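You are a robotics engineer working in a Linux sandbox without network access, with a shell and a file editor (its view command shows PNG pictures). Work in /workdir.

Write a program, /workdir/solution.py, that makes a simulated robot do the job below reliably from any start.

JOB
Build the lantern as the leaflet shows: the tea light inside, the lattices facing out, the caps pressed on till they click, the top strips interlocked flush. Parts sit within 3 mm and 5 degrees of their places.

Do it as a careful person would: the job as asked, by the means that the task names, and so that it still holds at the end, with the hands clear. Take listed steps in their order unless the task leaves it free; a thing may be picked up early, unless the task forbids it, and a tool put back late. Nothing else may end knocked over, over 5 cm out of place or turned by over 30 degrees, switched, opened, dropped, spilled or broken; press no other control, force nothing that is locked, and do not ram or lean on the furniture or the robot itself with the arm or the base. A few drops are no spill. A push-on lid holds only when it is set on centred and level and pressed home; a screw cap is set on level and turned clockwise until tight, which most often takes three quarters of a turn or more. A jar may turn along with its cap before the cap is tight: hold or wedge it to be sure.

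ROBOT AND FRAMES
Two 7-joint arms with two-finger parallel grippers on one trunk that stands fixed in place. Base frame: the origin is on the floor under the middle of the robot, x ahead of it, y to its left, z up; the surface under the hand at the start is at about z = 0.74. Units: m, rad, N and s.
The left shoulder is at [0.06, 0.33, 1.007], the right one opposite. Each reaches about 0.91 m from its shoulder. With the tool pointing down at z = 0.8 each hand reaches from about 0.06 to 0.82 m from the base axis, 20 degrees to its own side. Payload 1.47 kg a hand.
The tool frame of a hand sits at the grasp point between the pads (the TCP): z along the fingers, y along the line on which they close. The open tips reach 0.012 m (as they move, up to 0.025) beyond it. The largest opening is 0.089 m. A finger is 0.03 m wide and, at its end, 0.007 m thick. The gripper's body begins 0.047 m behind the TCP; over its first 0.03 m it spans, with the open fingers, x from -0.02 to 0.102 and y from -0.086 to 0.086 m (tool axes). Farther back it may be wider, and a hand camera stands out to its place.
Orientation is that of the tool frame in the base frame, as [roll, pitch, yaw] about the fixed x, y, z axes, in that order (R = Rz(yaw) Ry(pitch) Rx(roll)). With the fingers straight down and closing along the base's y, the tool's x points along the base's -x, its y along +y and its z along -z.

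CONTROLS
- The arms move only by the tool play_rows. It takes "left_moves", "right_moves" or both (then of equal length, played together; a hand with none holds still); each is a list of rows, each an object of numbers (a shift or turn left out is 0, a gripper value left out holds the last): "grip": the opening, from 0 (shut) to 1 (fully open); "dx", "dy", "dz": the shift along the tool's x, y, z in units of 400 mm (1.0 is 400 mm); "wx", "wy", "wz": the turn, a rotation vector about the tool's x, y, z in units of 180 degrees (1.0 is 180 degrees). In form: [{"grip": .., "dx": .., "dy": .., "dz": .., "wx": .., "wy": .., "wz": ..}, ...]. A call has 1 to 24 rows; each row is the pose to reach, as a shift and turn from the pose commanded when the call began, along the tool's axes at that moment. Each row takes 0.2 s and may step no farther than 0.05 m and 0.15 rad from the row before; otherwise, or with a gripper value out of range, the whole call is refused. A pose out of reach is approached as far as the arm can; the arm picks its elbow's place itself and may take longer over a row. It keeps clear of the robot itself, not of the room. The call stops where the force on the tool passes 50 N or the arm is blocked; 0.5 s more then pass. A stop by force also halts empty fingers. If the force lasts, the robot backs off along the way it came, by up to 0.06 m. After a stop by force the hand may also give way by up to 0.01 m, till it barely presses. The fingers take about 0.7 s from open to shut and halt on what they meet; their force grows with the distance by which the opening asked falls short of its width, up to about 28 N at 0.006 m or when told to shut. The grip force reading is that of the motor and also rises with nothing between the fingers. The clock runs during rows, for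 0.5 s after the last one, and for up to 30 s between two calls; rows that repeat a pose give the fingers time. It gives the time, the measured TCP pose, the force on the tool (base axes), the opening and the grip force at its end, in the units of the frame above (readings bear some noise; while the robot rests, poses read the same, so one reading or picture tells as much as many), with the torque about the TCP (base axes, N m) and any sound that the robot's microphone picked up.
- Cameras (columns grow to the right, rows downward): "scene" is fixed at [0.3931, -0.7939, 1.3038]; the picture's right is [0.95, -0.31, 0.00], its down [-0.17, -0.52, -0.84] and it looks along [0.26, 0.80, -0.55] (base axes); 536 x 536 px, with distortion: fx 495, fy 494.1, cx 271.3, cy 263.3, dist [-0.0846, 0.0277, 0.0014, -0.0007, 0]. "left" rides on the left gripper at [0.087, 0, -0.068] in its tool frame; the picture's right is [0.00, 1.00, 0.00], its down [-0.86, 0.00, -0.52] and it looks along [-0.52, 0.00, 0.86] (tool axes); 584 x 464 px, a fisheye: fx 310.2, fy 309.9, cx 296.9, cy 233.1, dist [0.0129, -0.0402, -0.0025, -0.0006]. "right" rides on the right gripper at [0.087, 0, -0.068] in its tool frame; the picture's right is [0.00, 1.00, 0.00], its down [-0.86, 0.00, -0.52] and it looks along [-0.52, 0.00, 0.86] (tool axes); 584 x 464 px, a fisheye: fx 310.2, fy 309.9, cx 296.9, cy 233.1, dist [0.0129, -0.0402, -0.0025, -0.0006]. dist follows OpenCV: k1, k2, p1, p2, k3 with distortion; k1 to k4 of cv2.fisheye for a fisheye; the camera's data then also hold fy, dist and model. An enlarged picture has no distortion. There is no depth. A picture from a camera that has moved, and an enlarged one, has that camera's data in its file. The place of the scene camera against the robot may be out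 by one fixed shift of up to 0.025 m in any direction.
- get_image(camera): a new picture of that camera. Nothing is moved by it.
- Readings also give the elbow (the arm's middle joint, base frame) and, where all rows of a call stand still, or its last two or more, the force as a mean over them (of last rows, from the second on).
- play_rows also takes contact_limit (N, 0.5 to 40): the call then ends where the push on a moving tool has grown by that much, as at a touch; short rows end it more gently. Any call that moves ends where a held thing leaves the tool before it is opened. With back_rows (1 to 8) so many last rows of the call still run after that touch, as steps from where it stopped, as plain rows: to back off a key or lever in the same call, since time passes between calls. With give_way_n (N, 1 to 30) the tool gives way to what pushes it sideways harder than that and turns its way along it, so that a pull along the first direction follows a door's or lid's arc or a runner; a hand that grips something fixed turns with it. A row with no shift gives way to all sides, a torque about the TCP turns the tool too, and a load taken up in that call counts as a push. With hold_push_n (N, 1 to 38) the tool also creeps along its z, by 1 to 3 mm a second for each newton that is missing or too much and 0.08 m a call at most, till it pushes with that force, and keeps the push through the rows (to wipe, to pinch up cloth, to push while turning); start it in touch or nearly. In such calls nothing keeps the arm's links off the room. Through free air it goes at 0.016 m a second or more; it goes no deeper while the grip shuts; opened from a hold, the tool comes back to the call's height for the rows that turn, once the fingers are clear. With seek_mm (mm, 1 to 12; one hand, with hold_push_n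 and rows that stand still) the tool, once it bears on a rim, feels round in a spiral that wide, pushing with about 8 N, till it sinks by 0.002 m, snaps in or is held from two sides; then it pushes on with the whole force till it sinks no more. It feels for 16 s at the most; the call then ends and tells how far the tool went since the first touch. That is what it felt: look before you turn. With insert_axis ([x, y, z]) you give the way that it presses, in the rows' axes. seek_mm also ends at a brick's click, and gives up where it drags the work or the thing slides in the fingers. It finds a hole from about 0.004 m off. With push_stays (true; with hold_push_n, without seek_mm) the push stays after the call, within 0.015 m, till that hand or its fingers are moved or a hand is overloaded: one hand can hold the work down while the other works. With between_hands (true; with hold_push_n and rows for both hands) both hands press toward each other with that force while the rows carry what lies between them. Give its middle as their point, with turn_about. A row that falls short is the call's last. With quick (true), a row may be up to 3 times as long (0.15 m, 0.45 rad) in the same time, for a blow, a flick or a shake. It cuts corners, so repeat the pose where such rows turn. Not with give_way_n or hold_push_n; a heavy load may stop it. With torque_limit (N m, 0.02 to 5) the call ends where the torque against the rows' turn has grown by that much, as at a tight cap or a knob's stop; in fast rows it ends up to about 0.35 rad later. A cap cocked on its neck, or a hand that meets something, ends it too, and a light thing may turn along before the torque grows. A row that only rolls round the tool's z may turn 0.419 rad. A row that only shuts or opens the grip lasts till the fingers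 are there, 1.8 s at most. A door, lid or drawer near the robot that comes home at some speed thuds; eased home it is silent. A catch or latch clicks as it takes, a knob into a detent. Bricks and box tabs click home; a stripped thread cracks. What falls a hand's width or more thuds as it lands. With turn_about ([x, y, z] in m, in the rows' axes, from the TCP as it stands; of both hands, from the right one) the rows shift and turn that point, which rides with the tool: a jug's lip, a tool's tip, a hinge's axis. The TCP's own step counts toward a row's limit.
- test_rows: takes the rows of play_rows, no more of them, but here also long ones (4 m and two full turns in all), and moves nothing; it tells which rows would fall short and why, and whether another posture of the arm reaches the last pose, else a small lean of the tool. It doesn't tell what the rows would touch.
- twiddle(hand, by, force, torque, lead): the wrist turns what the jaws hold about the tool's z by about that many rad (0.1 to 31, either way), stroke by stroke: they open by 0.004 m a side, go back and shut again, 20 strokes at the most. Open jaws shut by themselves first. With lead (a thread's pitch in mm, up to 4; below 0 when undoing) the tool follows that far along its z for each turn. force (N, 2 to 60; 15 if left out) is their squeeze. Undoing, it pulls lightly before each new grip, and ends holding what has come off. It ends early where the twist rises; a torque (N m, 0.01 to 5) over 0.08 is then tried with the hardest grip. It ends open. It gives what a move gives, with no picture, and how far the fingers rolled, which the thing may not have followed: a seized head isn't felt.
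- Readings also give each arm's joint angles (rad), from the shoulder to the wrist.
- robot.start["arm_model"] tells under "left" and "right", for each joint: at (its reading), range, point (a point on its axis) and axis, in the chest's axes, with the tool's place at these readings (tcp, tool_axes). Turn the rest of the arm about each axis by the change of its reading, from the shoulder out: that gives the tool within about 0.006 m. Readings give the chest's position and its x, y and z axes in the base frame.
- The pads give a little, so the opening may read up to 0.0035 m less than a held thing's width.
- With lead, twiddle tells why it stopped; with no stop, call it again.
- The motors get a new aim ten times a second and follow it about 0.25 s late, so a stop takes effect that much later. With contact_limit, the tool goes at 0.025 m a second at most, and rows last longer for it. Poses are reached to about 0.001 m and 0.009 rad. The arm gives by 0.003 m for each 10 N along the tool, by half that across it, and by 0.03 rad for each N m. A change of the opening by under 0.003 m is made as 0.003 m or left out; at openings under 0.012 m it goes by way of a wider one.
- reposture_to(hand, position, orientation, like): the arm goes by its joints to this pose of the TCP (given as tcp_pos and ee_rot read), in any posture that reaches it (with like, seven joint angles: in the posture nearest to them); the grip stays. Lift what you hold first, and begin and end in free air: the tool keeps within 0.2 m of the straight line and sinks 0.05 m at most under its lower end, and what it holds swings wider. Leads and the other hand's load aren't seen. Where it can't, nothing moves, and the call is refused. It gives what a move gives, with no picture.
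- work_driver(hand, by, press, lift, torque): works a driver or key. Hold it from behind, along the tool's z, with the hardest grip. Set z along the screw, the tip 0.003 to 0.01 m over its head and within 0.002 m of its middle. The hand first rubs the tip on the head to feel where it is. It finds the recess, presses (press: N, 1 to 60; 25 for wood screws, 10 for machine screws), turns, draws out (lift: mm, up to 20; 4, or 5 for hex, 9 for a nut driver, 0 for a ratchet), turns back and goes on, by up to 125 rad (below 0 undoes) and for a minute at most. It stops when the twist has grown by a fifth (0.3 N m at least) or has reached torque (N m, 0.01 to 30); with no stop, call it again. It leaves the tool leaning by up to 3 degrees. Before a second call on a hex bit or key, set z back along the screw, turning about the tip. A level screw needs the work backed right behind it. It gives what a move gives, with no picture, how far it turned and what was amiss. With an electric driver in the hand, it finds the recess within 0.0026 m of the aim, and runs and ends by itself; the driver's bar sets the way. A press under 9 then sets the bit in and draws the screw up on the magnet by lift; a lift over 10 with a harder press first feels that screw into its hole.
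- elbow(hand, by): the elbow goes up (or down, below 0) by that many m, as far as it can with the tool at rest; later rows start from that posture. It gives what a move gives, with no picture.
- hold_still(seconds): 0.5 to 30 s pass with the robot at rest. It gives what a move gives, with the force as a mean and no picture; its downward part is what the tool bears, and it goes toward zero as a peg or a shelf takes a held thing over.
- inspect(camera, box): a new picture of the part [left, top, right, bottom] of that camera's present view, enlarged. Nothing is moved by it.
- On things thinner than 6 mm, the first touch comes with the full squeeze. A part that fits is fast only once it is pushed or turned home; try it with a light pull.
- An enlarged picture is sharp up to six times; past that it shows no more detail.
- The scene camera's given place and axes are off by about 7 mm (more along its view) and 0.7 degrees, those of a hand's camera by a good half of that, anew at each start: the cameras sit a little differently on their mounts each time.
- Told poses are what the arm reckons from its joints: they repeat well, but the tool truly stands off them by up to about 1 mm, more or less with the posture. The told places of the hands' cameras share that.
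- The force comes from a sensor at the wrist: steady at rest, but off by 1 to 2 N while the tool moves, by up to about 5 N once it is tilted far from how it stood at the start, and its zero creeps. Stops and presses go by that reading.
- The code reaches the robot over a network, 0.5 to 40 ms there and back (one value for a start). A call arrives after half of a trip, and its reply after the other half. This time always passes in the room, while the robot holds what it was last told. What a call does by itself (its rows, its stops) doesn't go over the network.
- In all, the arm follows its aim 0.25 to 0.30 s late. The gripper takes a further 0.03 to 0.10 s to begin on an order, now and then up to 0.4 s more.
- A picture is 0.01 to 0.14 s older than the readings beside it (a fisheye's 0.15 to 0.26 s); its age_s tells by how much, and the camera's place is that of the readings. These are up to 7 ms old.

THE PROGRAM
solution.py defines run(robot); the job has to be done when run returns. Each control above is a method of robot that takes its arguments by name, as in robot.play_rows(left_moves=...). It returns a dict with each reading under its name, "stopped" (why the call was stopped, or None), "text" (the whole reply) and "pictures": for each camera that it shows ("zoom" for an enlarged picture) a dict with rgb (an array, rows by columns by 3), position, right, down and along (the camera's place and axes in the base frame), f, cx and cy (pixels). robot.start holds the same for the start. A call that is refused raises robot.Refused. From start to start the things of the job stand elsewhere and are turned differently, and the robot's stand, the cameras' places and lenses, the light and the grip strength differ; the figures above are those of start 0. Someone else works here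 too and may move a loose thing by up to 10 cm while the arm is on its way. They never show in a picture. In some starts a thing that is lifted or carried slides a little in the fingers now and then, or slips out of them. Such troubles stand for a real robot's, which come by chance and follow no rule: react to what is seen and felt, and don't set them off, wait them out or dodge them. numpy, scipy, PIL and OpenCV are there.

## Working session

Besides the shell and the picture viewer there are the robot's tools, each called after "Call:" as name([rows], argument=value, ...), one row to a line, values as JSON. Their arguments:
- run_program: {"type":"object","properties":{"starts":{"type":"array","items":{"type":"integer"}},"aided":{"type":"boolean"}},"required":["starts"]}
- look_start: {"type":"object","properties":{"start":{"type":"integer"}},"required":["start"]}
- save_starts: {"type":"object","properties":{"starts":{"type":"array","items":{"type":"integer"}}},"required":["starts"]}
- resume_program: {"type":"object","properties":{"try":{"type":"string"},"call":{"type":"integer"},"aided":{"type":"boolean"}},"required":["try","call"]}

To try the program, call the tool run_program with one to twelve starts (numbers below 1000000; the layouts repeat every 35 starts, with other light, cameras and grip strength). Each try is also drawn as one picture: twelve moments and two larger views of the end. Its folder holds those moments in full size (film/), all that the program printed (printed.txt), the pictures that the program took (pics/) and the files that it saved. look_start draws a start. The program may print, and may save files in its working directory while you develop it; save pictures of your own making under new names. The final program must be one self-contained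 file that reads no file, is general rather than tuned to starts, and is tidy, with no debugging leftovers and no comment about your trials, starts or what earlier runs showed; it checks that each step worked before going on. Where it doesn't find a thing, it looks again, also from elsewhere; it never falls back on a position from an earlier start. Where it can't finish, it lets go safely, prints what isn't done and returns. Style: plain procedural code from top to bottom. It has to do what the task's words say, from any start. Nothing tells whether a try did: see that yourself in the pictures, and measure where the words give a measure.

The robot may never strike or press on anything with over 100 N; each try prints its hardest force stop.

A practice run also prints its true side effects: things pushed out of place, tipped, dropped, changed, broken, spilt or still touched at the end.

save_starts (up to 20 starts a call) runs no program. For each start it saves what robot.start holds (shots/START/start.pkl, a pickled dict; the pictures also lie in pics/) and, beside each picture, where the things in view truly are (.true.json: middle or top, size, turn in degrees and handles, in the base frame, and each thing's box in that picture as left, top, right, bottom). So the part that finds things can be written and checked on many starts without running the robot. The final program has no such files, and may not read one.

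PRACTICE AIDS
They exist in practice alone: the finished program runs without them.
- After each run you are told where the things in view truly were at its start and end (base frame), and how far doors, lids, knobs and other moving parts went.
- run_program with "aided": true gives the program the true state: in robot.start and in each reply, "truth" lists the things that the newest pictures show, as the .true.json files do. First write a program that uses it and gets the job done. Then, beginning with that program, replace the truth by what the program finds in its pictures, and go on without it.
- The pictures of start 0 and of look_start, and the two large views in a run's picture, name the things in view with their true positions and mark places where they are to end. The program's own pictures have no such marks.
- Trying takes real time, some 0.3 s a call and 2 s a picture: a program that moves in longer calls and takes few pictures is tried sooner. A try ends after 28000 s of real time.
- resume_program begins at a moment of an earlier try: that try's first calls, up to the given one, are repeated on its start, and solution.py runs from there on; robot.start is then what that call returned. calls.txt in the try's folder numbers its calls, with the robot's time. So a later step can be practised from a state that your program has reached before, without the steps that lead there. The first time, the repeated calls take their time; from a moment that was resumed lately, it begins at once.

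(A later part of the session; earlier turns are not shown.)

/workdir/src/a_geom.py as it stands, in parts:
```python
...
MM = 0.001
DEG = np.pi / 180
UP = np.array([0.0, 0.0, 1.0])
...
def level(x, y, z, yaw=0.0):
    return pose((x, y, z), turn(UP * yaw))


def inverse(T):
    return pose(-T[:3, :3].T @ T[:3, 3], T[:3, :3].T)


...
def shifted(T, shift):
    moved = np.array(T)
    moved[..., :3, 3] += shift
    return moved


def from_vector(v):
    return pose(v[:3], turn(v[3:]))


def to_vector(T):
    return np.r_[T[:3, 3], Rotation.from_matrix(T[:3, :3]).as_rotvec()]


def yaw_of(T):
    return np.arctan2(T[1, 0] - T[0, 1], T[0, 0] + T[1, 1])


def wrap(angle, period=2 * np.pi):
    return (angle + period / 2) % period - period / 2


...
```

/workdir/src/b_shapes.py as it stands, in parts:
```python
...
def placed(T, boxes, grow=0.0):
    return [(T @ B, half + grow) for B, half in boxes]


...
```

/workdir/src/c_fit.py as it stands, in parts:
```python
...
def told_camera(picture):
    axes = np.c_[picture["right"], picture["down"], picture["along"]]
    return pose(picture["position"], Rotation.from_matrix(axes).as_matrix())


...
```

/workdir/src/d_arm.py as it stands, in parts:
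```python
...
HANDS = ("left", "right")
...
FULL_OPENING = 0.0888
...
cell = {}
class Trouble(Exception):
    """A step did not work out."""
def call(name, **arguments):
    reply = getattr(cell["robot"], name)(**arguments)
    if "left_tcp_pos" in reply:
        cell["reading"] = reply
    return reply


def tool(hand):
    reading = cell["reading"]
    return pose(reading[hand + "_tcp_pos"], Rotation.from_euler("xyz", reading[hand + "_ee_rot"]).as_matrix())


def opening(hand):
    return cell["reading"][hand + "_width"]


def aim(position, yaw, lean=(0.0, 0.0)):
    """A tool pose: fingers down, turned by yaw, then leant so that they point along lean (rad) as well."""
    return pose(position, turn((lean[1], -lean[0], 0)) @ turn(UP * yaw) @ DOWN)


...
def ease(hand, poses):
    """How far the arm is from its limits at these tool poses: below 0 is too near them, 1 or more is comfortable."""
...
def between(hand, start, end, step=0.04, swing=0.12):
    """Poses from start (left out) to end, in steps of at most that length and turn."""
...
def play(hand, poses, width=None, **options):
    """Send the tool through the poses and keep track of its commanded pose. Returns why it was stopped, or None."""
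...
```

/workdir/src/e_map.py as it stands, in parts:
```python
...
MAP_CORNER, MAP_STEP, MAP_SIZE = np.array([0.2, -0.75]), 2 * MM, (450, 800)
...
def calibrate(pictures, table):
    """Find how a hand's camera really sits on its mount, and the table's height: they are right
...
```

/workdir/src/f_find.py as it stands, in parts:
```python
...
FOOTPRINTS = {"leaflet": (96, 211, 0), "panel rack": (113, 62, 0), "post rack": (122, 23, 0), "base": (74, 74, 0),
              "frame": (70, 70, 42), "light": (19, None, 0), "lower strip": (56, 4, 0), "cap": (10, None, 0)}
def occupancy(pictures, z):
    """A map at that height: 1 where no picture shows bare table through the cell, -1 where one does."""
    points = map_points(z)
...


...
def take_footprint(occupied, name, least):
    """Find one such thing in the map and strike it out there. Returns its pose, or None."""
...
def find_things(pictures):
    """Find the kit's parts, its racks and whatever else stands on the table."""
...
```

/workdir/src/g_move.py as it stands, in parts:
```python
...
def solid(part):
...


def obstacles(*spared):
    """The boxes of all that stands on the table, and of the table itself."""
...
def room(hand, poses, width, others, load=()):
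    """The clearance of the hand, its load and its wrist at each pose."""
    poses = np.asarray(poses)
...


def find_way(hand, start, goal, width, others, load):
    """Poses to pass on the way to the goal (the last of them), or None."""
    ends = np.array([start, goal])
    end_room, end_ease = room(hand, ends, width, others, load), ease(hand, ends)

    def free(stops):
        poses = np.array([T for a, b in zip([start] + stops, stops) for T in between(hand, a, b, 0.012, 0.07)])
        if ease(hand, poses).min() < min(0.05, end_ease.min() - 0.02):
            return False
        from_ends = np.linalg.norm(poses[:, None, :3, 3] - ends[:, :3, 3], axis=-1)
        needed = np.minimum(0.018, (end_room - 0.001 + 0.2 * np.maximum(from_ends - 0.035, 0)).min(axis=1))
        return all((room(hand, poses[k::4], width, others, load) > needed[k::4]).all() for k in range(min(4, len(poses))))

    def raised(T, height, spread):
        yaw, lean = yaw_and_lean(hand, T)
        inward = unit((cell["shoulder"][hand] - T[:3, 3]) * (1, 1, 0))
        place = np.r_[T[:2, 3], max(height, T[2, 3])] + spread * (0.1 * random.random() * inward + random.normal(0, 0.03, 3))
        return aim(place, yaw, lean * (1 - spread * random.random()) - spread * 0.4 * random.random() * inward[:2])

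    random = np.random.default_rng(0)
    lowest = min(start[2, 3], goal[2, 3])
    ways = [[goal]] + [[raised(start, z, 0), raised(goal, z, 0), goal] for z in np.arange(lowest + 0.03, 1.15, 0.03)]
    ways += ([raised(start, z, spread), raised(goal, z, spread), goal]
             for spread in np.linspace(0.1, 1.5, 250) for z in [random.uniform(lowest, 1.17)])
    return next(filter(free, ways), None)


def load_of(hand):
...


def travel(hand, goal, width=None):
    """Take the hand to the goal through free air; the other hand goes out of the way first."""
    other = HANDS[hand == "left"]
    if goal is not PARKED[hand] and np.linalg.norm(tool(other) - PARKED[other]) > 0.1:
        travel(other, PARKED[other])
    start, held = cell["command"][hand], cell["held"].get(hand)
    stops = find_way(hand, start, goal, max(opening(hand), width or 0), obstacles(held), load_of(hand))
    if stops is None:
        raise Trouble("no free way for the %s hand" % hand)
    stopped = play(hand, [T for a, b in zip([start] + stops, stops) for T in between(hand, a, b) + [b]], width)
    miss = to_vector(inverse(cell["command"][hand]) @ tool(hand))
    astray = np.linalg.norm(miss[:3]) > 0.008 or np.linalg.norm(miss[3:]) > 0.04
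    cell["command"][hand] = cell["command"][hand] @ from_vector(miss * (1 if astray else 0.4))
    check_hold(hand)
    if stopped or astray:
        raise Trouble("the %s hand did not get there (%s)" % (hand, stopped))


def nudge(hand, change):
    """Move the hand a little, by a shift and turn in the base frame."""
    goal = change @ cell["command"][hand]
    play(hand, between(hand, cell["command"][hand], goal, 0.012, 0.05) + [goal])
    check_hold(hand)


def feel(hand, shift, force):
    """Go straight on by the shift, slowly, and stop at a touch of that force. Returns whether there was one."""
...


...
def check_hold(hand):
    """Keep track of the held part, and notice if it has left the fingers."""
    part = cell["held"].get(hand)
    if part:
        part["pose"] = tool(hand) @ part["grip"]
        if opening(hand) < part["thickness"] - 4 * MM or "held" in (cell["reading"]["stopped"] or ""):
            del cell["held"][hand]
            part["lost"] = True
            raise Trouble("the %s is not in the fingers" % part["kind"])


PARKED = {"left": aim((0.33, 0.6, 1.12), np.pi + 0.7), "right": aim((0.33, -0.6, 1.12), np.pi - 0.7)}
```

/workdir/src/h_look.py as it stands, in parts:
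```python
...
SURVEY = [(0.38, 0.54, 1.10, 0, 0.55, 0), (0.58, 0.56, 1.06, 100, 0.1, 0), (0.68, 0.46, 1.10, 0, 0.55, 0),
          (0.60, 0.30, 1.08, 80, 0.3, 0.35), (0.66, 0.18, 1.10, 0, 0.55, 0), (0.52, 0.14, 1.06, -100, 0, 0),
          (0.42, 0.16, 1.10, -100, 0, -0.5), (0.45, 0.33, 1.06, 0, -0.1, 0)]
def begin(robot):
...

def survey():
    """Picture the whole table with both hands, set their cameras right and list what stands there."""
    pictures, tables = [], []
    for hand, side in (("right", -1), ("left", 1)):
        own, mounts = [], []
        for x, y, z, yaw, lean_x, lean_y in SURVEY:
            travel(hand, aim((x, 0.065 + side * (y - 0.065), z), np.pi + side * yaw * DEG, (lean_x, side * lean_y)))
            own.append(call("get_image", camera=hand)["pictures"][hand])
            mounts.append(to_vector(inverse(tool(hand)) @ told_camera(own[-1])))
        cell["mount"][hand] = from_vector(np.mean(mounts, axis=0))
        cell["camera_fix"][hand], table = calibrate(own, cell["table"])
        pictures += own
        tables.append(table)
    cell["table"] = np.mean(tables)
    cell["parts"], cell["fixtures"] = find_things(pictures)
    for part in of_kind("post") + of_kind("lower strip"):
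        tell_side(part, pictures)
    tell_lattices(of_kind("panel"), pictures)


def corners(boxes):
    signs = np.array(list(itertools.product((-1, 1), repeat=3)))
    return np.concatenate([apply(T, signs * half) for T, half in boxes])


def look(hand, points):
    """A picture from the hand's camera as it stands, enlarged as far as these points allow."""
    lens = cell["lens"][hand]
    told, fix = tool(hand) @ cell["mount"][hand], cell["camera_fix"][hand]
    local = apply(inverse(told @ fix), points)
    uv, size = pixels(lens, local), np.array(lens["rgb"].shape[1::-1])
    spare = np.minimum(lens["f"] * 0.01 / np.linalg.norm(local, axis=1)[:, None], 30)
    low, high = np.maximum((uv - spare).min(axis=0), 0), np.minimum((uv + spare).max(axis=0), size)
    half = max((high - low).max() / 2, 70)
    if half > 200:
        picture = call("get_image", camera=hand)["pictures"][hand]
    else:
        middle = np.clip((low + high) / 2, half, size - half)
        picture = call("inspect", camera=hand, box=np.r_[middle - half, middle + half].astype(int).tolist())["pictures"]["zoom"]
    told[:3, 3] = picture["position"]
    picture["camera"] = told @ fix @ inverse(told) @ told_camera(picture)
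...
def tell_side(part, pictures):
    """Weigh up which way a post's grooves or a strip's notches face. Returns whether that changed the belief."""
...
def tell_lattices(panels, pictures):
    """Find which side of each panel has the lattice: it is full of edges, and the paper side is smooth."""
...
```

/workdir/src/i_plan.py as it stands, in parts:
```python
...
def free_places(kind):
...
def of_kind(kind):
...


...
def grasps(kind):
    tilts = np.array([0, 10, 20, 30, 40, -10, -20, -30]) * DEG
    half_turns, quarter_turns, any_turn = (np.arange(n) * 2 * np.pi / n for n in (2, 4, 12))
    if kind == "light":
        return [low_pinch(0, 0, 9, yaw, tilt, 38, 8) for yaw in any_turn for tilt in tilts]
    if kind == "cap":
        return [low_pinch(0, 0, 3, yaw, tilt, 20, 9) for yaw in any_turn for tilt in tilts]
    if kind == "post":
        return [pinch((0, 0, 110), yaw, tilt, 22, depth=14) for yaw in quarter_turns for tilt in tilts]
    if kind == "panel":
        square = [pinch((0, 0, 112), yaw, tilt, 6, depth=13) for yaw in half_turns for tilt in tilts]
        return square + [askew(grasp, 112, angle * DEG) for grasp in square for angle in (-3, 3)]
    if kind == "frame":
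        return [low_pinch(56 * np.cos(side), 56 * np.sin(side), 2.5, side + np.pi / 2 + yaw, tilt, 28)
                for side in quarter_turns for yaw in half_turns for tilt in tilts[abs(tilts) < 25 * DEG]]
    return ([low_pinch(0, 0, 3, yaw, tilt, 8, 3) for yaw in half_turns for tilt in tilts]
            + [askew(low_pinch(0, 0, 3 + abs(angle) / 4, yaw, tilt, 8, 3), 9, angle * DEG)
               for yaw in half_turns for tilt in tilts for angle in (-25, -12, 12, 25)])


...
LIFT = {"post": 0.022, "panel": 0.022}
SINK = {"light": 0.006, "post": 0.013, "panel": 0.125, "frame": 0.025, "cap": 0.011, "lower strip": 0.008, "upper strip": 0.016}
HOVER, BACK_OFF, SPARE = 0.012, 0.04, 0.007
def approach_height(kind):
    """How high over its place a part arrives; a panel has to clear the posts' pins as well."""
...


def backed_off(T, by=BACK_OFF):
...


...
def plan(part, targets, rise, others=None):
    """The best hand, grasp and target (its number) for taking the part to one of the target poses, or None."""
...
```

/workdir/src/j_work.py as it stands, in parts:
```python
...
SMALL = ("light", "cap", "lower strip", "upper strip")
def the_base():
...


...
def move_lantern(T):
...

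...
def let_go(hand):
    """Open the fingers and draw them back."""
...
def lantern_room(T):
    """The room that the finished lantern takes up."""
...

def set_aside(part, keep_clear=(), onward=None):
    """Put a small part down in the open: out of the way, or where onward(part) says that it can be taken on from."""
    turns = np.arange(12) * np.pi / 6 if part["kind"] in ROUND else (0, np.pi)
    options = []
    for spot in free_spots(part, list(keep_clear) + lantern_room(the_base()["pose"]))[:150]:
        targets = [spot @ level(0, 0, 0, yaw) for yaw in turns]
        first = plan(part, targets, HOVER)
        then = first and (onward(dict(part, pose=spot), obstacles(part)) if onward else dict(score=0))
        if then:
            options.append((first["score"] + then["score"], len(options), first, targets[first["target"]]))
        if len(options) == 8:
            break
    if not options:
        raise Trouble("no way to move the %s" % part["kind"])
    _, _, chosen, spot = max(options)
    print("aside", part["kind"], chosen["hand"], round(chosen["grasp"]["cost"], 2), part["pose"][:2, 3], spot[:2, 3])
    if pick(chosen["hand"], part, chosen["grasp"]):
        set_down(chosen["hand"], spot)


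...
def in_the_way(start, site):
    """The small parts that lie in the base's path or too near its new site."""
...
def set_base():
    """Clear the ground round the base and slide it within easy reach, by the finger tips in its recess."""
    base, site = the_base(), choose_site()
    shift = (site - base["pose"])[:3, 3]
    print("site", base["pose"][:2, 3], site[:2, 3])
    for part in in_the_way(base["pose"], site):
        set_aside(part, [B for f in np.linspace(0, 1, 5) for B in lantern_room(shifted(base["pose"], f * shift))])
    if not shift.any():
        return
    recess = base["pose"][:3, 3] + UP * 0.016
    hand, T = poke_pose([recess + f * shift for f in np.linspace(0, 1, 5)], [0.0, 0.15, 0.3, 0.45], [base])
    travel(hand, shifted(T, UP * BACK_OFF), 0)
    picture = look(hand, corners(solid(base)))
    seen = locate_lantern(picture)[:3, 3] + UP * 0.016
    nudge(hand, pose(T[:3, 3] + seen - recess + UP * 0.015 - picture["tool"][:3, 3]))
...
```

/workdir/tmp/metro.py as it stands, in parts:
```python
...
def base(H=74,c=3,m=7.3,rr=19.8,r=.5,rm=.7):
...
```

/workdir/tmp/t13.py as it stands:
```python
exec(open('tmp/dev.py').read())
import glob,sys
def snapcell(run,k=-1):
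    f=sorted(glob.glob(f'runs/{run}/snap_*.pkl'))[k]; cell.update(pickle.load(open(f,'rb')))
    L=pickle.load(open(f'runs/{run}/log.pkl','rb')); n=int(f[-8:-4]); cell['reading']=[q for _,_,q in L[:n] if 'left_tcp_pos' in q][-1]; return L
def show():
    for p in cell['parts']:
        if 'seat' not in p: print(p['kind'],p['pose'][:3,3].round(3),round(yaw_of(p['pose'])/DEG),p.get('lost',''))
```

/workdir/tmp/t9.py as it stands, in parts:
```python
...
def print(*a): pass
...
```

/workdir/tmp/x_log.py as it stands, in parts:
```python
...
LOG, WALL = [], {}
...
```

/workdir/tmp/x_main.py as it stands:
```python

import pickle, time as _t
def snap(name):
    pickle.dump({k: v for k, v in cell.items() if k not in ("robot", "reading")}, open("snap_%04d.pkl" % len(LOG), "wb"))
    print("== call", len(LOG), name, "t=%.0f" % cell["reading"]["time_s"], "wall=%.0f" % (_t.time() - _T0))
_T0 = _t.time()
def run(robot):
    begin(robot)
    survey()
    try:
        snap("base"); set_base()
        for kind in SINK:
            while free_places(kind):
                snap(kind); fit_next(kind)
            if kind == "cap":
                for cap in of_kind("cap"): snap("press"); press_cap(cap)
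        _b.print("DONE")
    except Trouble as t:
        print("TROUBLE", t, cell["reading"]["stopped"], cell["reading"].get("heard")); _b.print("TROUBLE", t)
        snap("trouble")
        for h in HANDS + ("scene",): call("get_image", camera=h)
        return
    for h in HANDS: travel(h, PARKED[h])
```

View /workdir/tmp/m.png

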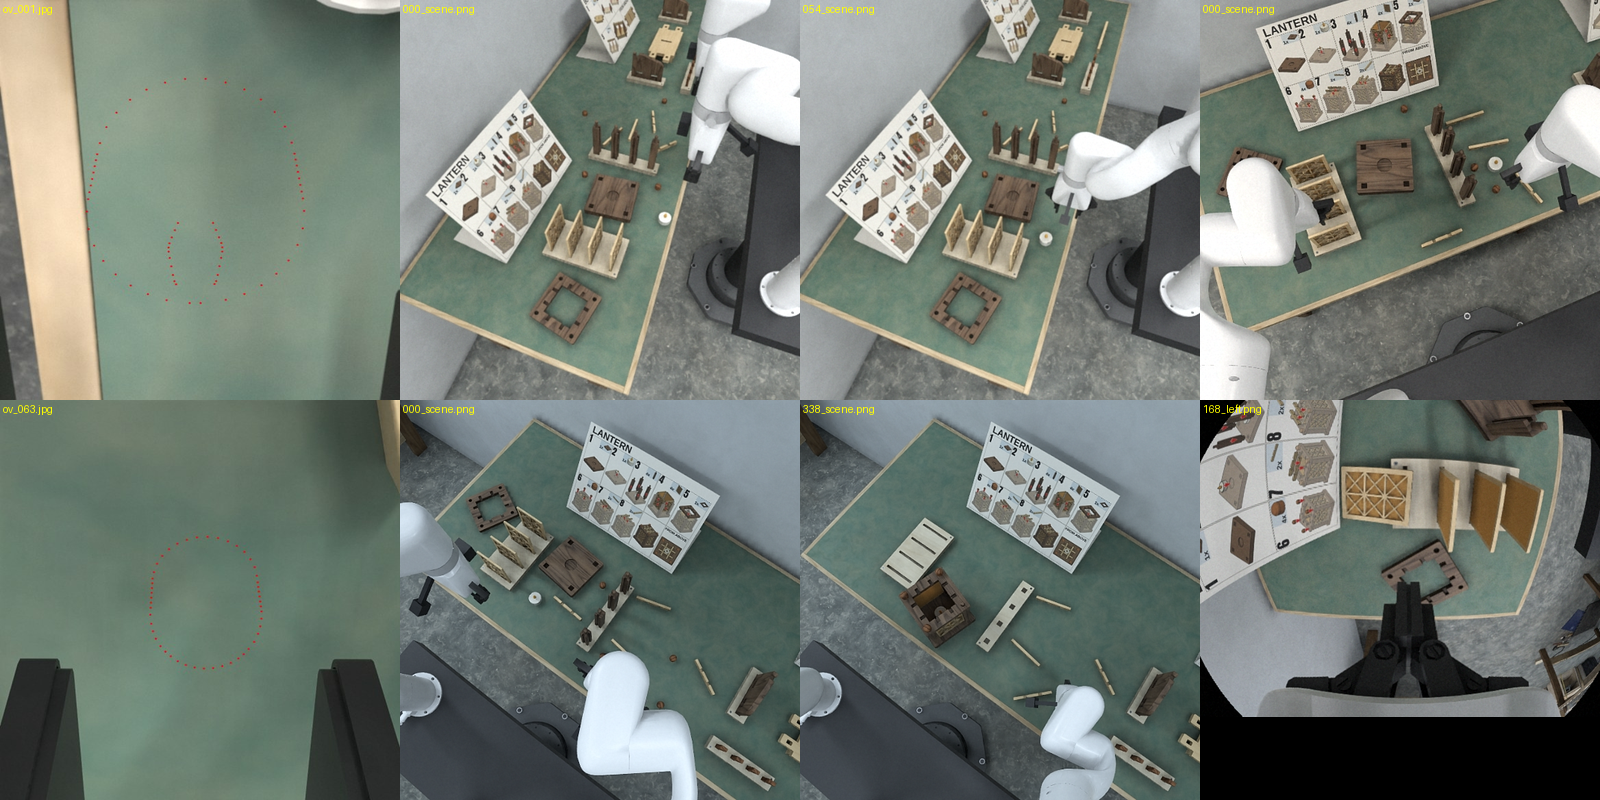

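```bash
cd /workdir; python3 - <<'E'
exec(open('/workdir/tmp/t13.py').read())
snapcell('014_start49')
np.set_printoptions(precision=4)
h='left'; part=cell['held'][h]; start=cell['command'][h]
name,seat=free_places('lower strip')[1]
goal=shifted(the_base()["pose"] @ seat, UP * approach_height('lower strip')) @ inverse(part["grip"])
O=obstacles(part); L=load_of(h)
print(room(h,[shifted(start,UP*z) for z in np.arange(0,.25,.015)],.008,O,L))
print(room(h,[shifted(start,np.array([-.3,0,1])*z) for z in np.arange(0,.25,.015)],.008,O,L))
print(room(h,[shifted(goal,UP*z) for z in np.arange(0,.15,.015)],.008,O,L))
print(find_way(h,start,goal,.008,O,L) is None)
snapcell('014_start39')
part=max(of_kind('cap'),key=lambda p:p['pose'][0,3]); print(part['pose'][:3,3])
for T,hf in cell['fixtures']: print(T[:3,3],hf,yaw_of(T)/DEG)
G=grasps('cap'); picks=part['pose']@np.array([g['closing'] for g in G]); O=obstacles(part)
for h in HANDS:
    e=np.min([ease(h,T) for T in (picks,backed_off(picks))],axis=0); r=np.min([room(h,backed_off(picks,b),.034,O) for b in (0,.02,.04)],axis=0)
    for k in np.argsort(-np.minimum(e/100,r))[:4]: print(h,k//8*30,round(G[k]['cost']/DEG),round(e[k],2),round(r[k]*1000,1))
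E
```

```text
[0.008  0.0023 0.0022 0.0022 0.0022 0.0099 0.0169 0.03   0.03   0.03   0.03   0.03   0.03   0.03   0.03   0.03   0.03  ]
[0.008  0.0067 0.0112 0.0156 0.0201 0.0246 0.03   0.03   0.03   0.03   0.03   0.03   0.03   0.03   0.03   0.03   0.03  ]
[0.012  0.0201 0.0241 0.03   0.03   0.03   0.03   0.03   0.03   0.03  ]
True
[0.814  0.032  0.7402]
[ 0.488  -0.57    0.7902] [0.03  0.118 0.05 ] 0.0
[ 0.665  -0.494   0.8102] [0.091 0.04  0.07 ] 0.0
[ 0.646  -0.693   0.8902] [0.067 0.07  0.15 ] 89.99999999999999
[ 0.937  -0.658   0.8902] [0.119 0.102 0.15 ] 0.0
[0.9522 0.1179 0.8561] [0.032 0.212 0.15 ] -0.7500000000000041
[0.9865 0.1175 0.8002] [0.0585 0.212  0.06  ] -0.7500000000000042
[ 0.618  -0.022   0.7487] [0.122  0.023  0.0085] 0.0
[0.62   0.328  0.7487] [0.113  0.062  0.0085] 0.0
left 120 30 -0.05 3.4
left 300 45 -0.05 3.4
left 150 20 -0.21 3.5
left 180 20 -0.29 3.5
right 240 40 -0.0 3.4
right 210 40 -0.01 3.4
right 210 30 -0.05 3.4
right 180 30 -0.24 3.4
```

```bash
cd /workdir; python3 - <<'E'
def sub(p,a,b):
    s=open(p).read(); assert s.count(a)==1,(p,a,s.count(a)); open(p,'w').write(s.replace(a,b))
def cut(p,a,b,new):
    s=open(p).read(); i=s.index(a); j=s.index(b,i) if b else len(s); open(p,'w').write(s[:i]+new+s[j:])
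g='src/g_move.py'
sub(g,'''    def free(stops):''','''    def free(stops, slack):''')
sub(g,'''        needed = np.minimum(0.018, (end_room - 0.001 + 0.2 * np.maximum(from_ends - 0.035, 0)).min(axis=1))
''','''        least = np.maximum(end_room - slack, np.minimum(end_room - 0.001, 0.0015))
        needed = np.minimum(0.018, (least + 0.2 * np.maximum(from_ends - 0.03 - 5 * slack, 0)).min(axis=1))
''')
sub(g,'''    ways += ([raised(start, z, spread), raised(goal, z, spread), goal]
             for spread in np.linspace(0.1, 1.5, 250) for z in [random.uniform(lowest, 1.17)])
    return next(filter(free, ways), None)''','''    ways += [[raised(start, z, spread), raised(goal, z, spread), goal]
             for spread in np.linspace(0.1, 1.5, 150) for z in [random.uniform(lowest, 1.17)]]
    return next((stops for slack in (0.001, 0.004, 0.012) for stops in ways if free(stops, slack)), None)''')
cut(g,'def travel(','def nudge(','''def go(hand, goal, width=None):
    """Take the hand to the goal through free air. Returns whether it got there."""
    start, held = cell["command"][hand], cell["held"].get(hand)
    stops = find_way(hand, start, goal, max(opening(hand), width or 0), obstacles(held), load_of(hand))
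    if stops is None:
        raise Trouble("no free way for the %s hand" % hand)
    stopped = play(hand, [T for a, b in zip([start] + stops, stops) for T in between(hand, a, b) + [b]], width)
    miss = to_vector(inverse(cell["command"][hand]) @ tool(hand))
    astray = np.linalg.norm(miss[:3]) > 0.008 or np.linalg.norm(miss[3:]) > 0.04
    cell["command"][hand] = cell["command"][hand] @ from_vector(miss * (1 if astray else 0.4))
    check_hold(hand)
    return not stopped and not astray


def winding(hand):
    """How far the shoulder's first joint is turned from the middle of its range."""
    return abs(cell["reading"][hand + "_joint angles"][0])


def park(hand):
    """Take the hand out to the side, and unwind its shoulder there if need be."""
    T = PARKED[hand]
    if np.linalg.norm(tool(hand) - T) > 0.1:
        go(hand, T)
    if winding(hand) > 0.7 or np.linalg.norm(tool(hand) - T) > 0.1:
        print("  unwind", hand, cell["reading"][hand + "_joint angles"])
        side = 1 if hand == "left" else -1
        call("reposture_to", hand=hand, position=T[:3, 3].tolist(), orientation=Rotation.from_matrix(T[:3, :3]).as_euler("xyz").tolist(),
             like=[0, -0.4, 0.65 * side, 1.9, 0.25 * side, 1.55, 0])
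        cell["command"][hand] = tool(hand)
        print("  now", cell["reading"][hand + "_joint angles"], cell["reading"]["time_s"])
        check_hold(hand)


def travel(hand, goal, width=None):
    """Take the hand to the goal, with the other one out of the way."""
    park(HANDS[hand == "left"])
    for again in (False, True):
        if again or winding(hand) > 1.6:
            park(hand)
        if go(hand, goal, width):
            return
    raise Trouble("the %s hand does not get there" % hand)


''')
sub(g,'"held" in (cell','"held thing" in (cell')
h='src/h_look.py'
cut(h,'def survey():','def corners(','''def survey():
    """Picture the whole table with both hands, and set their cameras right by these pictures."""
    pictures, tables = [], []
    for hand, side in (("right", -1), ("left", 1)):
        own, mounts = [], []
        for x, y, z, yaw, lean_x, lean_y in SURVEY:
            travel(hand, aim((x, 0.065 + side * (y - 0.065), z), np.pi + side * yaw * DEG, (lean_x, side * lean_y)), FULL_OPENING)
            own.append(call("get_image", camera=hand)["pictures"][hand])
            mounts.append(to_vector(inverse(tool(hand)) @ told_camera(own[-1])))
        cell["mount"][hand] = from_vector(np.mean(mounts, axis=0))
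        cell["camera_fix"][hand], table = calibrate(own, cell["table"])
        pictures += own
        tables.append(table)
    if not cell["parts"]:
        cell["table"] = np.mean(tables)
    return pictures


def take_stock():
    """List what stands on the table."""
    pictures = survey()
    cell["parts"], cell["fixtures"] = find_things(pictures)
    for part in of_kind("post") + of_kind("lower strip"):
        tell_side(part, pictures)
    tell_lattices(of_kind("panel"), pictures)


def ground_cells(boxes, margin):
    """The map's cells under the boxes."""
    cells = np.zeros(MAP_SIZE, np.uint8)
    for B in boxes:
        at = np.round((corners(placed(np.eye(4), [B], margin))[:, :2] - MAP_CORNER) / MAP_STEP).astype(np.int32)
        cv2.fillConvexPoly(cells, cv2.convexHull(at[:, ::-1].copy()), 1)
    return cells > 0


def find_again():
    """Survey the table anew for the parts that are not where they were."""
    pictures = survey()
    occupied = occupancy(pictures, cell["table"] + 7 * MM) * cell["area"]
    for part in cell["parts"]:
        if "seat" not in part and occupied[ground_cells(solid(part), -1 * MM)].mean() < 0.3:
            part["lost"] = True
    lost = [part for part in cell["parts"] if part.get("lost")]
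    known = [B for part in cell["parts"] if not part.get("lost") and not ("seat" in part and the_base().get("lost")) for B in solid(part)]
    occupied[ground_cells(cell["fixtures"] + known, 4 * MM) & (occupied > -0.5)] = 0
    for part in lost:
        name = part["kind"].replace("upper", "lower")
        T = take_footprint(occupied, name, 0.6) if name in FOOTPRINTS else None
        print("again", part["kind"], part["pose"][:3, 3], T is not None and T[:3, 3])
        if T is None:
            raise Trouble("the %s is not to be found" % part["kind"])
        del part["lost"]
        part.pop("votes", None)
        if name == "base":
            move_lantern(T @ level(0, 0, 0, yaw_of(inverse(T) @ part["pose"]) - wrap(yaw_of(inverse(T) @ part["pose"]), np.pi / 2)))
        else:
            part["pose"] = T
            tell_side(part, pictures)


''')
i='src/i_plan.py'
sub(i,'tilts = np.array([0, 10, 20, 30, 40, -10, -20, -30]) * DEG','tilts = np.array([0, 10, 20, 30, 40, 50, -10, -20, -30]) * DEG')
j='src/j_work.py'
sub(j,'''    for part in in_the_way(base["pose"], site):
''','''    hemmed_in = [part for part in cell["parts"] if part["kind"] in SMALL
                 and not plan(part, [part["pose"]], HOVER, obstacles(part, base) + lantern_room(site))]
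    for part in {id(part): part for part in in_the_way(base["pose"], site) + hemmed_in}.values():
''')
sub(j,'''def set_aside(''','''def put_back(hand):
    """Put the held part down where it came from."""
    part = cell["held"][hand]
    rise = LIFT.get(part["kind"], 0.01)
    travel(hand, shifted(part["origin"], UP * rise) @ inverse(part["grip"]))
    feel(hand, -UP * (rise + 0.004), 4)
    let_go(hand)
    part["pose"] = part["origin"]


def set_aside(''')
open('tmp/x_main.py','w').write('''
import pickle, time as _t
def snap(name):
    pickle.dump({k: v for k, v in cell.items() if k not in ("robot", "reading")}, open("snap_%04d.pkl" % len(LOG), "wb"))
    print("== call", len(LOG), name, "t=%.0f" % cell["reading"]["time_s"], "wall=%.0f" % (_t.time() - _T0))
_T0 = _t.time()
def attempt(step, *arguments):
    for _ in range(3):
        try:
            snap(step.__name__)
            return step(*arguments)
        except Trouble as t:
            print("TROUBLE", t, cell["reading"]["stopped"], cell["reading"].get("heard")); _b.print("trouble", len(LOG), t)
            snap("trouble")
            for hand in list(cell["held"]): put_back(hand)
            if any(part.get("lost") for part in cell["parts"]): find_again()
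    raise Trouble("gave up")
def run(robot):
    begin(robot)
    take_stock()
    try:
        attempt(set_base)
        for kind in SINK:
            while free_places(kind):
                attempt(fit_next, kind)
            if kind == "cap":
                for cap in of_kind("cap"): attempt(press_cap, cap)
        _b.print("DONE")
    except Trouble as t:
        print("END", t); _b.print("END", t)
        snap("end")
    for h in HANDS: park(h)
    call("get_image", camera="scene")
''')
E
python3 - <<'E'
exec(open('/workdir/tmp/t13.py').read())
snapcell('014_start49')
h='left'; part=cell['held'][h]; start=cell['command'][h]
name,seat=free_places('lower strip')[1]
goal=shifted(the_base()["pose"] @ seat, UP * approach_height('lower strip')) @ inverse(part["grip"])
t=time.time(); w=find_way(h,start,goal,.008,obstacles(part),load_of(h)); print([T[:3,3] for T in w],time.time()-t)
snapcell('014_start39')
part=max(of_kind('cap'),key=lambda p:p['pose'][0,3]); print(plan(part,[part['pose']],HOVER))
E
tmp/build.sh tmp/x_main.py tmp/x_trace.py tmp/x_log.py
```

```text
[array([0.33, 0.13, 0.97]), array([0.52, 0.13, 0.98]), array([0.54, 0.14, 0.94])] 1.1054861545562744
{'hand': 'right', 'grasp': {'pose': array([[ 0.32,  0.87,  0.38, -0.01],
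       [ 0.56, -0.5 ,  0.66, -0.01],
       [ 0.77,  0.  , -0.64,  0.03],
       [ 0.  ,  0.  ,  0.  ,  1.  ]]), 'closing': array([[ 0.32,  0.87,  0.38, -0.01],
       [ 0.56, -0.5 ,  0.66, -0.01],
       [ 0.77,  0.  , -0.64,  0.03],
       [ 0.  ,  0.  ,  0.  ,  1.  ]]), 'thickness': 0.02, 'cost': np.float64(0.8726646259971648)}, 'target': np.int64(0), 'score': np.float64(-0.5251941722135564)}
```

Call:
run_program(starts=[39,46,50,51,52,56,59,60,61,63,66,67])

```text
start 39: the program ran to its end; ended at 788 s after 473 calls; force stops 0; side effects: none; picture: runs/015_start39/film.png
truly, at the start (base frame, m): 
truly, at the end (base frame, m): lantern base middle [0.524, 0.124, 0.751], turned 72.0 degrees; battery tea light middle [0.524, 0.125, 0.776], turned 135.0 degrees; grooved post middle [0.594, 0.16, 0.83], turned 162.0 degrees; lattice panel middle [0.577, 0.108, 0.824], turned 72.0 degrees; notched strip middle [0.531, 0.145, 0.901], turned -18.0 degrees; grooved post middle [0.455, 0.089, 0.83], turned -18.0 degrees; lattice panel middle [0.542, 0.176, 0.824], turned 162.0 degrees; notched strip middle [0.518, 0.105, 0.901], turned -18.0 degrees; grooved post middle [0.56, 0.055, 0.83], turned 72.0 degrees; lattice panel middle [0.472, 0.142, 0.824], turned -108.0 degrees; notched strip middle [0.505, 0.131, 0.901], turned -108.0 degrees; grooved post middle [0.489, 0.194, 0.83], turned -108.0 degrees; lattice panel middle [0.508, 0.072, 0.824], turned -18.0 degrees; notched strip middle [0.545, 0.119, 0.901], turned -108.0 degrees; lantern top frame middle [0.525, 0.125, 0.894], turned 162.0 degrees; cherry cap middle [0.594, 0.16, 0.911], turned 172.0 degrees
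trouble 422 the upper strip does not go into its place
DONE

start 46: the program ran to its end; ended at 668 s after 413 calls; force stops 0; side effects: none; picture: runs/015_start46/film.png
truly, at the start (base frame, m): 
truly, at the end (base frame, m): lantern base middle [0.469, 0.158, 0.751], turned 98.0 degrees; battery tea light middle [0.468, 0.158, 0.776], turned 19.0 degrees; grooved post middle [0.515, 0.22, 0.83], turned -172.0 degrees; lattice panel middle [0.523, 0.166, 0.824], turned 98.0 degrees; notched strip middle [0.49, 0.161, 0.901], turned -82.0 degrees; grooved post middle [0.422, 0.096, 0.83], turned 8.0 degrees; lattice panel middle [0.461, 0.213, 0.824], turned -172.0 degrees; notched strip middle [0.449, 0.155, 0.901], turned 98.0 degrees; grooved post middle [0.531, 0.111, 0.83], turned 97.0 degrees; lattice panel middle [0.477, 0.103, 0.824], turned 8.0 degrees; notched strip middle [0.466, 0.179, 0.901], turned -172.0 degrees; grooved post middle [0.407, 0.205, 0.83], turned -82.0 degrees; lattice panel middle [0.414, 0.15, 0.824], turned -82.0 degrees; notched strip middle [0.472, 0.138, 0.901], turned 8.0 degrees; lantern top frame middle [0.469, 0.158, 0.894], turned 98.0 degrees; cherry cap middle [0.422, 0.096, 0.911], turned -25.0 degrees
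DONE

start 50: the program ran to its end; ended at 543 s after 340 calls; force stops 0; side effects: none; picture: runs/015_start50/film.png
truly, at the start (base frame, m): 
truly, at the end (base frame, m): 
trouble 308 a cap did not click
trouble 323 a cap did not click
trouble 338 a cap did not click
END gave up

start 51: the program ran to its end; ended at 561 s after 317 calls; force stops 0; side effects: lamp light on the floor; picture: runs/015_start51/film.png
truly, at the start (base frame, m): 
truly, at the end (base frame, m): 
trouble 246 the panel does not go into its place
trouble 279 the lantern is not where it was
END the base is not to be found

start 52: the program ran to its end; ended at 419 s after 219 calls; force stops 0; side effects: none; picture: runs/015_start52/film.png
truly, at the start (base frame, m): 
truly, at the end (base frame, m): 
trouble 182 the panel is not in the fingers
END the panel is not to be found

start 56: the program ran to its end; ended at 683 s after 396 calls; force stops 0; side effects: none; picture: runs/015_start56/film.png
truly, at the start (base frame, m): 
truly, at the end (base frame, m): lantern base middle [0.544, 0.039, 0.751], turned 115.0 degrees; battery tea light middle [0.544, 0.039, 0.776], turned -153.0 degrees; grooved post middle [0.572, 0.112, 0.83], turned -155.0 degrees; lattice panel middle [0.595, 0.061, 0.824], turned 114.0 degrees; notched strip middle [0.564, 0.048, 0.901], turned -66.0 degrees; grooved post middle [0.617, 0.012, 0.83], turned 115.0 degrees; lattice panel middle [0.567, -0.011, 0.824], turned 24.0 degrees; notched strip middle [0.525, 0.03, 0.901], turned -66.0 degrees; grooved post middle [0.517, -0.034, 0.83], turned 24.0 degrees; lattice panel middle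 [0.494, 0.016, 0.824], turned -66.0 degrees; notched strip middle [0.536, 0.058, 0.901], turned -155.0 degrees; grooved post middle [0.471, 0.066, 0.83], turned -66.0 degrees; lattice panel middle [0.522, 0.089, 0.824], turned -156.0 degrees; notched strip middle [0.553, 0.02, 0.901], turned 25.0 degrees; lantern top frame middle [0.545, 0.039, 0.894], turned 115.0 degrees; cherry cap middle [0.471, 0.066, 0.911], turned 104.0 degrees
DONE

start 59: the program ran to its end; ended at 488 s after 297 calls; force stops 0; side effects: lamp post on the floor; picture: runs/015_start59/film.png
truly, at the start (base frame, m): 
truly, at the end (base frame, m): 
trouble 220 the panel does not go into its place
trouble 255 the lantern is not where it was
END the base is not to be found

start 60: the program ran to its end; ended at 720 s after 429 calls; force stops 0; side effects: none; picture: runs/015_start60/film.png
truly, at the start (base frame, m): 
truly, at the end (base frame, m): 
trouble 397 a cap did not click
trouble 412 a cap did not click
trouble 427 a cap did not click
END gave up

start 61: the program ran to its end; ended at 610 s after 372 calls; force stops 0; side effects: none; picture: runs/015_start61/film.png
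truly, at the start (base frame, m): 
truly, at the end (base frame, m): lantern base middle [0.624, 0.25, 0.751], turned -82.0 degrees; battery tea light middle [0.624, 0.25, 0.776], turned 163.0 degrees; grooved post middle [0.562, 0.297, 0.83], turned -82.0 degrees; lattice panel middle [0.679, 0.259, 0.824], turned 98.0 degrees; notched strip middle [0.603, 0.247, 0.901], turned -81.0 degrees; grooved post middle [0.687, 0.204, 0.83], turned 99.0 degrees; lattice panel middle [0.632, 0.196, 0.824], turned 9.0 degrees; notched strip middle [0.645, 0.253, 0.901], turned -81.0 degrees; grooved post middle [0.578, 0.188, 0.83], turned 8.0 degrees; lattice panel middle [0.616, 0.305, 0.824], turned -171.0 degrees; notched strip middle [0.627, 0.229, 0.901], turned 9.0 degrees; grooved post middle [0.671, 0.313, 0.83], turned -172.0 degrees; lattice panel middle [0.57, 0.242, 0.824], turned -82.0 degrees; notched strip middle [0.621, 0.271, 0.901], turned 9.0 degrees; lantern top frame middle [0.624, 0.25, 0.894], turned -171.0 degrees; cherry cap middle [0.671, 0.313, 0.911], turned -15.0 degrees
DONE

start 63: the program ran to its end; ended at 681 s after 402 calls; force stops 0; side effects: none; picture: runs/015_start63/film.png
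truly, at the start (base frame, m): 
truly, at the end (base frame, m): lantern base middle [0.529, 0.078, 0.751], turned -115.0 degrees; battery tea light middle [0.529, 0.078, 0.776], turned 132.0 degrees; grooved post middle [0.503, 0.152, 0.83], turned -115.0 degrees; lattice panel middle [0.579, 0.055, 0.824], turned 65.0 degrees; notched strip middle [0.51, 0.088, 0.901], turned -115.0 degrees; grooved post middle [0.602, 0.105, 0.83], turned 155.0 degrees; lattice panel middle [0.553, 0.128, 0.824], turned 155.0 degrees; notched strip middle [0.548, 0.07, 0.901], turned 65.0 degrees; grooved post middle [0.556, 0.005, 0.83], turned 65.0 degrees; lattice panel middle [0.506, 0.028, 0.824], turned -25.0 degrees; notched strip middle [0.538, 0.098, 0.901], turned -25.0 degrees; grooved post middle [0.456, 0.052, 0.83], turned -25.0 degrees; lattice panel middle [0.479, 0.102, 0.824], turned -115.0 degrees; notched strip middle [0.52, 0.059, 0.901], turned 155.0 degrees; lantern top frame middle [0.529, 0.079, 0.894], turned 65.0 degrees; cherry cap middle [0.556, 0.005, 0.911], turned -88.0 degrees
DONE

start 66: the program ran to its end; ended at 569 s after 338 calls; force stops 0; side effects: none; picture: runs/015_start66/film.png
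truly, at the start (base frame, m): 
truly, at the end (base frame, m): 
trouble 310 a cap did not click
trouble 323 a cap did not click
trouble 336 a cap did not click
END gave up

start 67: the program ran to its end; ended at 716 s after 427 calls; force stops 0; side effects: none; picture: runs/015_start67/film.png
truly, at the start (base frame, m): 
truly, at the end (base frame, m): lantern base middle [0.552, 0.069, 0.751], turned 173.0 degrees; battery tea light middle [0.552, 0.069, 0.776], turned 76.0 degrees; grooved post middle [0.6, 0.008, 0.83], turned 83.0 degrees; lattice panel middle [0.607, 0.063, 0.824], turned 83.0 degrees; notched strip middle [0.53, 0.072, 0.901], turned -97.0 degrees; grooved post middle [0.613, 0.117, 0.83], turned 174.0 degrees; lattice panel middle [0.545, 0.015, 0.824], turned -7.0 degrees; notched strip middle [0.572, 0.067, 0.901], turned -97.0 degrees; grooved post middle [0.49, 0.021, 0.83], turned -7.0 degrees; lattice panel middle [0.558, 0.124, 0.824], turned 173.0 degrees; notched strip middle [0.549, 0.048, 0.901], turned 173.0 degrees; grooved post middle [0.504, 0.13, 0.83], turned -97.0 degrees; lattice panel middle [0.497, 0.076, 0.824], turned -97.0 degrees; notched strip middle [0.554, 0.091, 0.901], turned 173.0 degrees; lantern top frame middle [0.552, 0.069, 0.894], turned -7.0 degrees; cherry cap middle [0.613, 0.117, 0.911], turned 159.0 degrees
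DONE
```

```bash
cd /workdir; for s in 51 59; do echo "--- $s"; grep -B42 -m1 TROUBLE runs/015_start$s/trace.txt | grep -v "lantern m" | cut -c1-120; done; for s in 50 60 66; do echo "--- $s"; grep -B14 -m1 TROUBLE runs/015_start$s/trace.txt | cut -c1-120; grep -c snap runs/015_start$s/trace.txt; done
```

```text
--- 51
    #44 panel m=0.94 [-0.5   0.19  0.39 -0.01 -0.4  -0.09]
  align [-0.23 -0.46  1.58 -3.12 11.5   3.29]
    #45 panel m=0.98 [-0.32 -0.07  0.24 -0.08 -0.21  0.08]
  align [-0.86  0.85 -0.13  2.69  3.81  5.29]
  down 3.5 125.0 [0.0, 0.5, -0.4]
  down 7 124.4 [0.6, 0.3, -0.4]
    #46 panel m=0.89 [ 0.26  0.02 -1.86  0.07 -0.72 -0.02]
  align [-1.33 -0.73 -2.53 -0.   16.22  6.52]
    #47 panel m=0.91 [-0.53 -0.07  0.31 -0.03 -0.51  0.04]
  align [-0.87  0.25  0.03 -1.81  4.91 -2.54]
  down 3.5 125.4 [0.1, 0.7, -0.4]
  down 7 125.3 [1.2, 0.5, 0.0]
    #48 panel m=0.93 [-0.99  0.09  0.28 -0.   -3.73 -0.05]
  align [-7.45  0.1   1.01  3.16 75.17  2.22]
    #49 panel m=0.98 [ 1.4  -0.03 -0.22 -0.01 -0.63  0.01]
  align [-0.69  0.3   1.05 -0.86  8.27 -3.24]
  down 3.5 124.6 [0.1, 0.3, 0.1]
  down 7 123.9 [0.1, 0.2, -0.6]
    #50 panel m=0.89 [-0.38 -0.02 -1.11  0.05 -1.4   0.02]
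  align [-1.85 -1.26 -4.02 -5.85 30.95  1.44]
    #51 panel m=0.91 [-0.2   0.03  0.19  0.03 -0.24 -0.02]
  align [-2.94  0.62  1.58  4.58 12.6   0.01]
    #52 panel m=0.97 [-0.32 -0.1   0.24  0.   -0.29  0.03]
  align [-0.12  0.5   1.02  3.41  2.52 -0.91]
  down 3.5 124.0 [0.3, 0.4, 0.3]
  down 7 124.2 [0.2, 0.5, -0.2]
TROUBLE the panel does not go into its place None None
--- 59
    #42 panel m=0.93 [-0.38  0.   -0.01  0.01 -0.39 -0.03]
  align [-1.03  0.46  0.11  3.13  7.4  -3.22]
    #43 panel m=0.98 [ 1.01  0.02  0.27  0.03 -0.99 -0.03]
  align [-1.02  0.41  1.21  5.91 25.6  -4.17]
    #44 panel m=0.95 [ 0.13 -0.05  0.11 -0.   -0.18  0.04]
  align [-0.93  0.03  0.77 -1.39  4.78 -0.4 ]
  down 3.5 124.1 [-0.2, -0.7, -0.1]
  down 7 123.9 [0.2, -0.8, -0.4]
    #45 panel m=0.95 [-0.86 -0.06 -0.04  0.06 -4.23  0.01]
  align [-8.14 -0.59  0.01 -3.53 75.8  -0.71]
    #46 panel m=0.96 [ 0.3   0.04 -0.08 -0.05  0.18  0.02]
  align [ 0.28  0.24 -1.24 -0.12  0.7  10.02]
  down 3.5 125.0 [0.1, -0.6, 0.0]
  down 7 124.2 [0.3, -0.5, -0.2]
    #47 panel m=0.93 [-0.58 -0.02 -0.88  0.05 -0.55  0.05]
  align [-1.01 -0.25 -1.64  0.85  6.04 10.35]
    #48 panel m=0.98 [ 1.11  0.04 -0.09 -0.03 -0.97 -0.03]
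  align [-0.57 -0.34  0.5  -1.64 15.2  -3.57]
    #49 panel m=0.94 [ 0.05 -0.11  0.09 -0.05 -0.11  0.05]
  align [-0.64  0.27  0.54  1.74  6.39 -3.07]
  down 3.5 124.2 [0.2, -0.3, 0.2]
  down 7 123.9 [-0.2, -0.9, -0.1]
    #50 panel m=0.93 [-0.16  0.1  -1.37 -0.03 -0.11  0.02]
  align [-0.1   0.29 -3.34 -0.17  3.66 -1.4 ]
  down 3.5 125.2 [-0.1, -0.4, 0.3]
  down 7 125.3 [0.4, -0.5, -0.2]
TROUBLE the panel does not go into its place None None
--- 50
== call 293 press_cap t=498 wall=623
    #63 lantern m=0.94 [ 1.12  0.86 -1.11  0.01 -0.09  0.02]
    #63 lantern m=0.98 [-0.04  0.01 -0.3   0.    0.1   0.08]
  press -0.2 [0.0, -0.3, 3.9] None
  press -0.1 [-1.4, 0.9, 7.8] None
  press -0.2 [-1.2, 0.1, 10.4] None
  press -0.2 [-1.4, 0.9, 15.6] None
  press -0.3 [-1.8, 0.8, 18.3] None
  press -0.4 [-2.0, 1.1, 22.0] None
  press -0.4 [-1.7, 1.1, 25.8] None
  press -0.4 [-2.6, 0.9, 29.6] None
  press -0.4 [-2.5, 0.7, 33.4] None
  press -0.4 [-3.3, 0.8, 36.8] None
  press -0.5 [-3.1, 0.7, 40.3] None
TROUBLE a cap did not click None None
2
--- 60
== call 382 press_cap t=675 wall=792
    #80 lantern m=0.86 [ 1.28  0.77  1.34 -0.2  -0.06 -0.04]
    #80 lantern m=0.95 [-0.09  0.07  0.18  0.07 -0.08 -0.01]
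  press -1.2 [0.0, 0.5, 2.7] None
  press -1.2 [-0.5, 0.8, 6.6] None
  press -1.2 [-0.8, 0.7, 10.3] None
  press -1.2 [-0.8, 1.2, 13.7] None
  press -1.4 [-1.3, 1.1, 17.3] None
  press -1.4 [-1.7, 1.9, 21.2] None
  press -1.3 [-2.5, 2.2, 25.1] None
  press -1.3 [-3.1, 2.7, 28.6] None
  press -1.6 [-3.2, 3.3, 32.2] None
  press -1.4 [-3.0, 3.4, 36.0] None
  press -1.4 [-3.2, 3.7, 38.2] None
TROUBLE a cap did not click None None
3
--- 66
  seat 0.98 [-0.33  0.21  2.15  0.06  0.07 -0.  ]
== call 296 press_cap t=528 wall=630
    #62 lantern m=0.91 [ 0.74 -0.19  0.35  0.03  0.05  0.11]
    #62 lantern m=0.96 [ 0.03  0.01 -0.3   0.13 -0.1  -0.01]
  press -0.3 [-0.7, 0.7, 6.4] None
  press -0.4 [-1.2, 0.8, 10.4] None
  press -0.4 [-1.5, 1.3, 14.0] None
  press -0.5 [-1.8, 1.4, 19.8] None
  press -0.4 [-1.7, 2.0, 22.4] None
  press -0.4 [-2.4, 1.6, 27.1] None
  press -0.5 [-1.9, 1.7, 31.3] None
  press -0.6 [-2.9, 2.1, 35.6] None
  press -0.4 [-4.2, 1.7, 41.0] None
  press -0.4 [-6.2, 1.6, 45.3] None
TROUBLE a cap did not click None None
0
```

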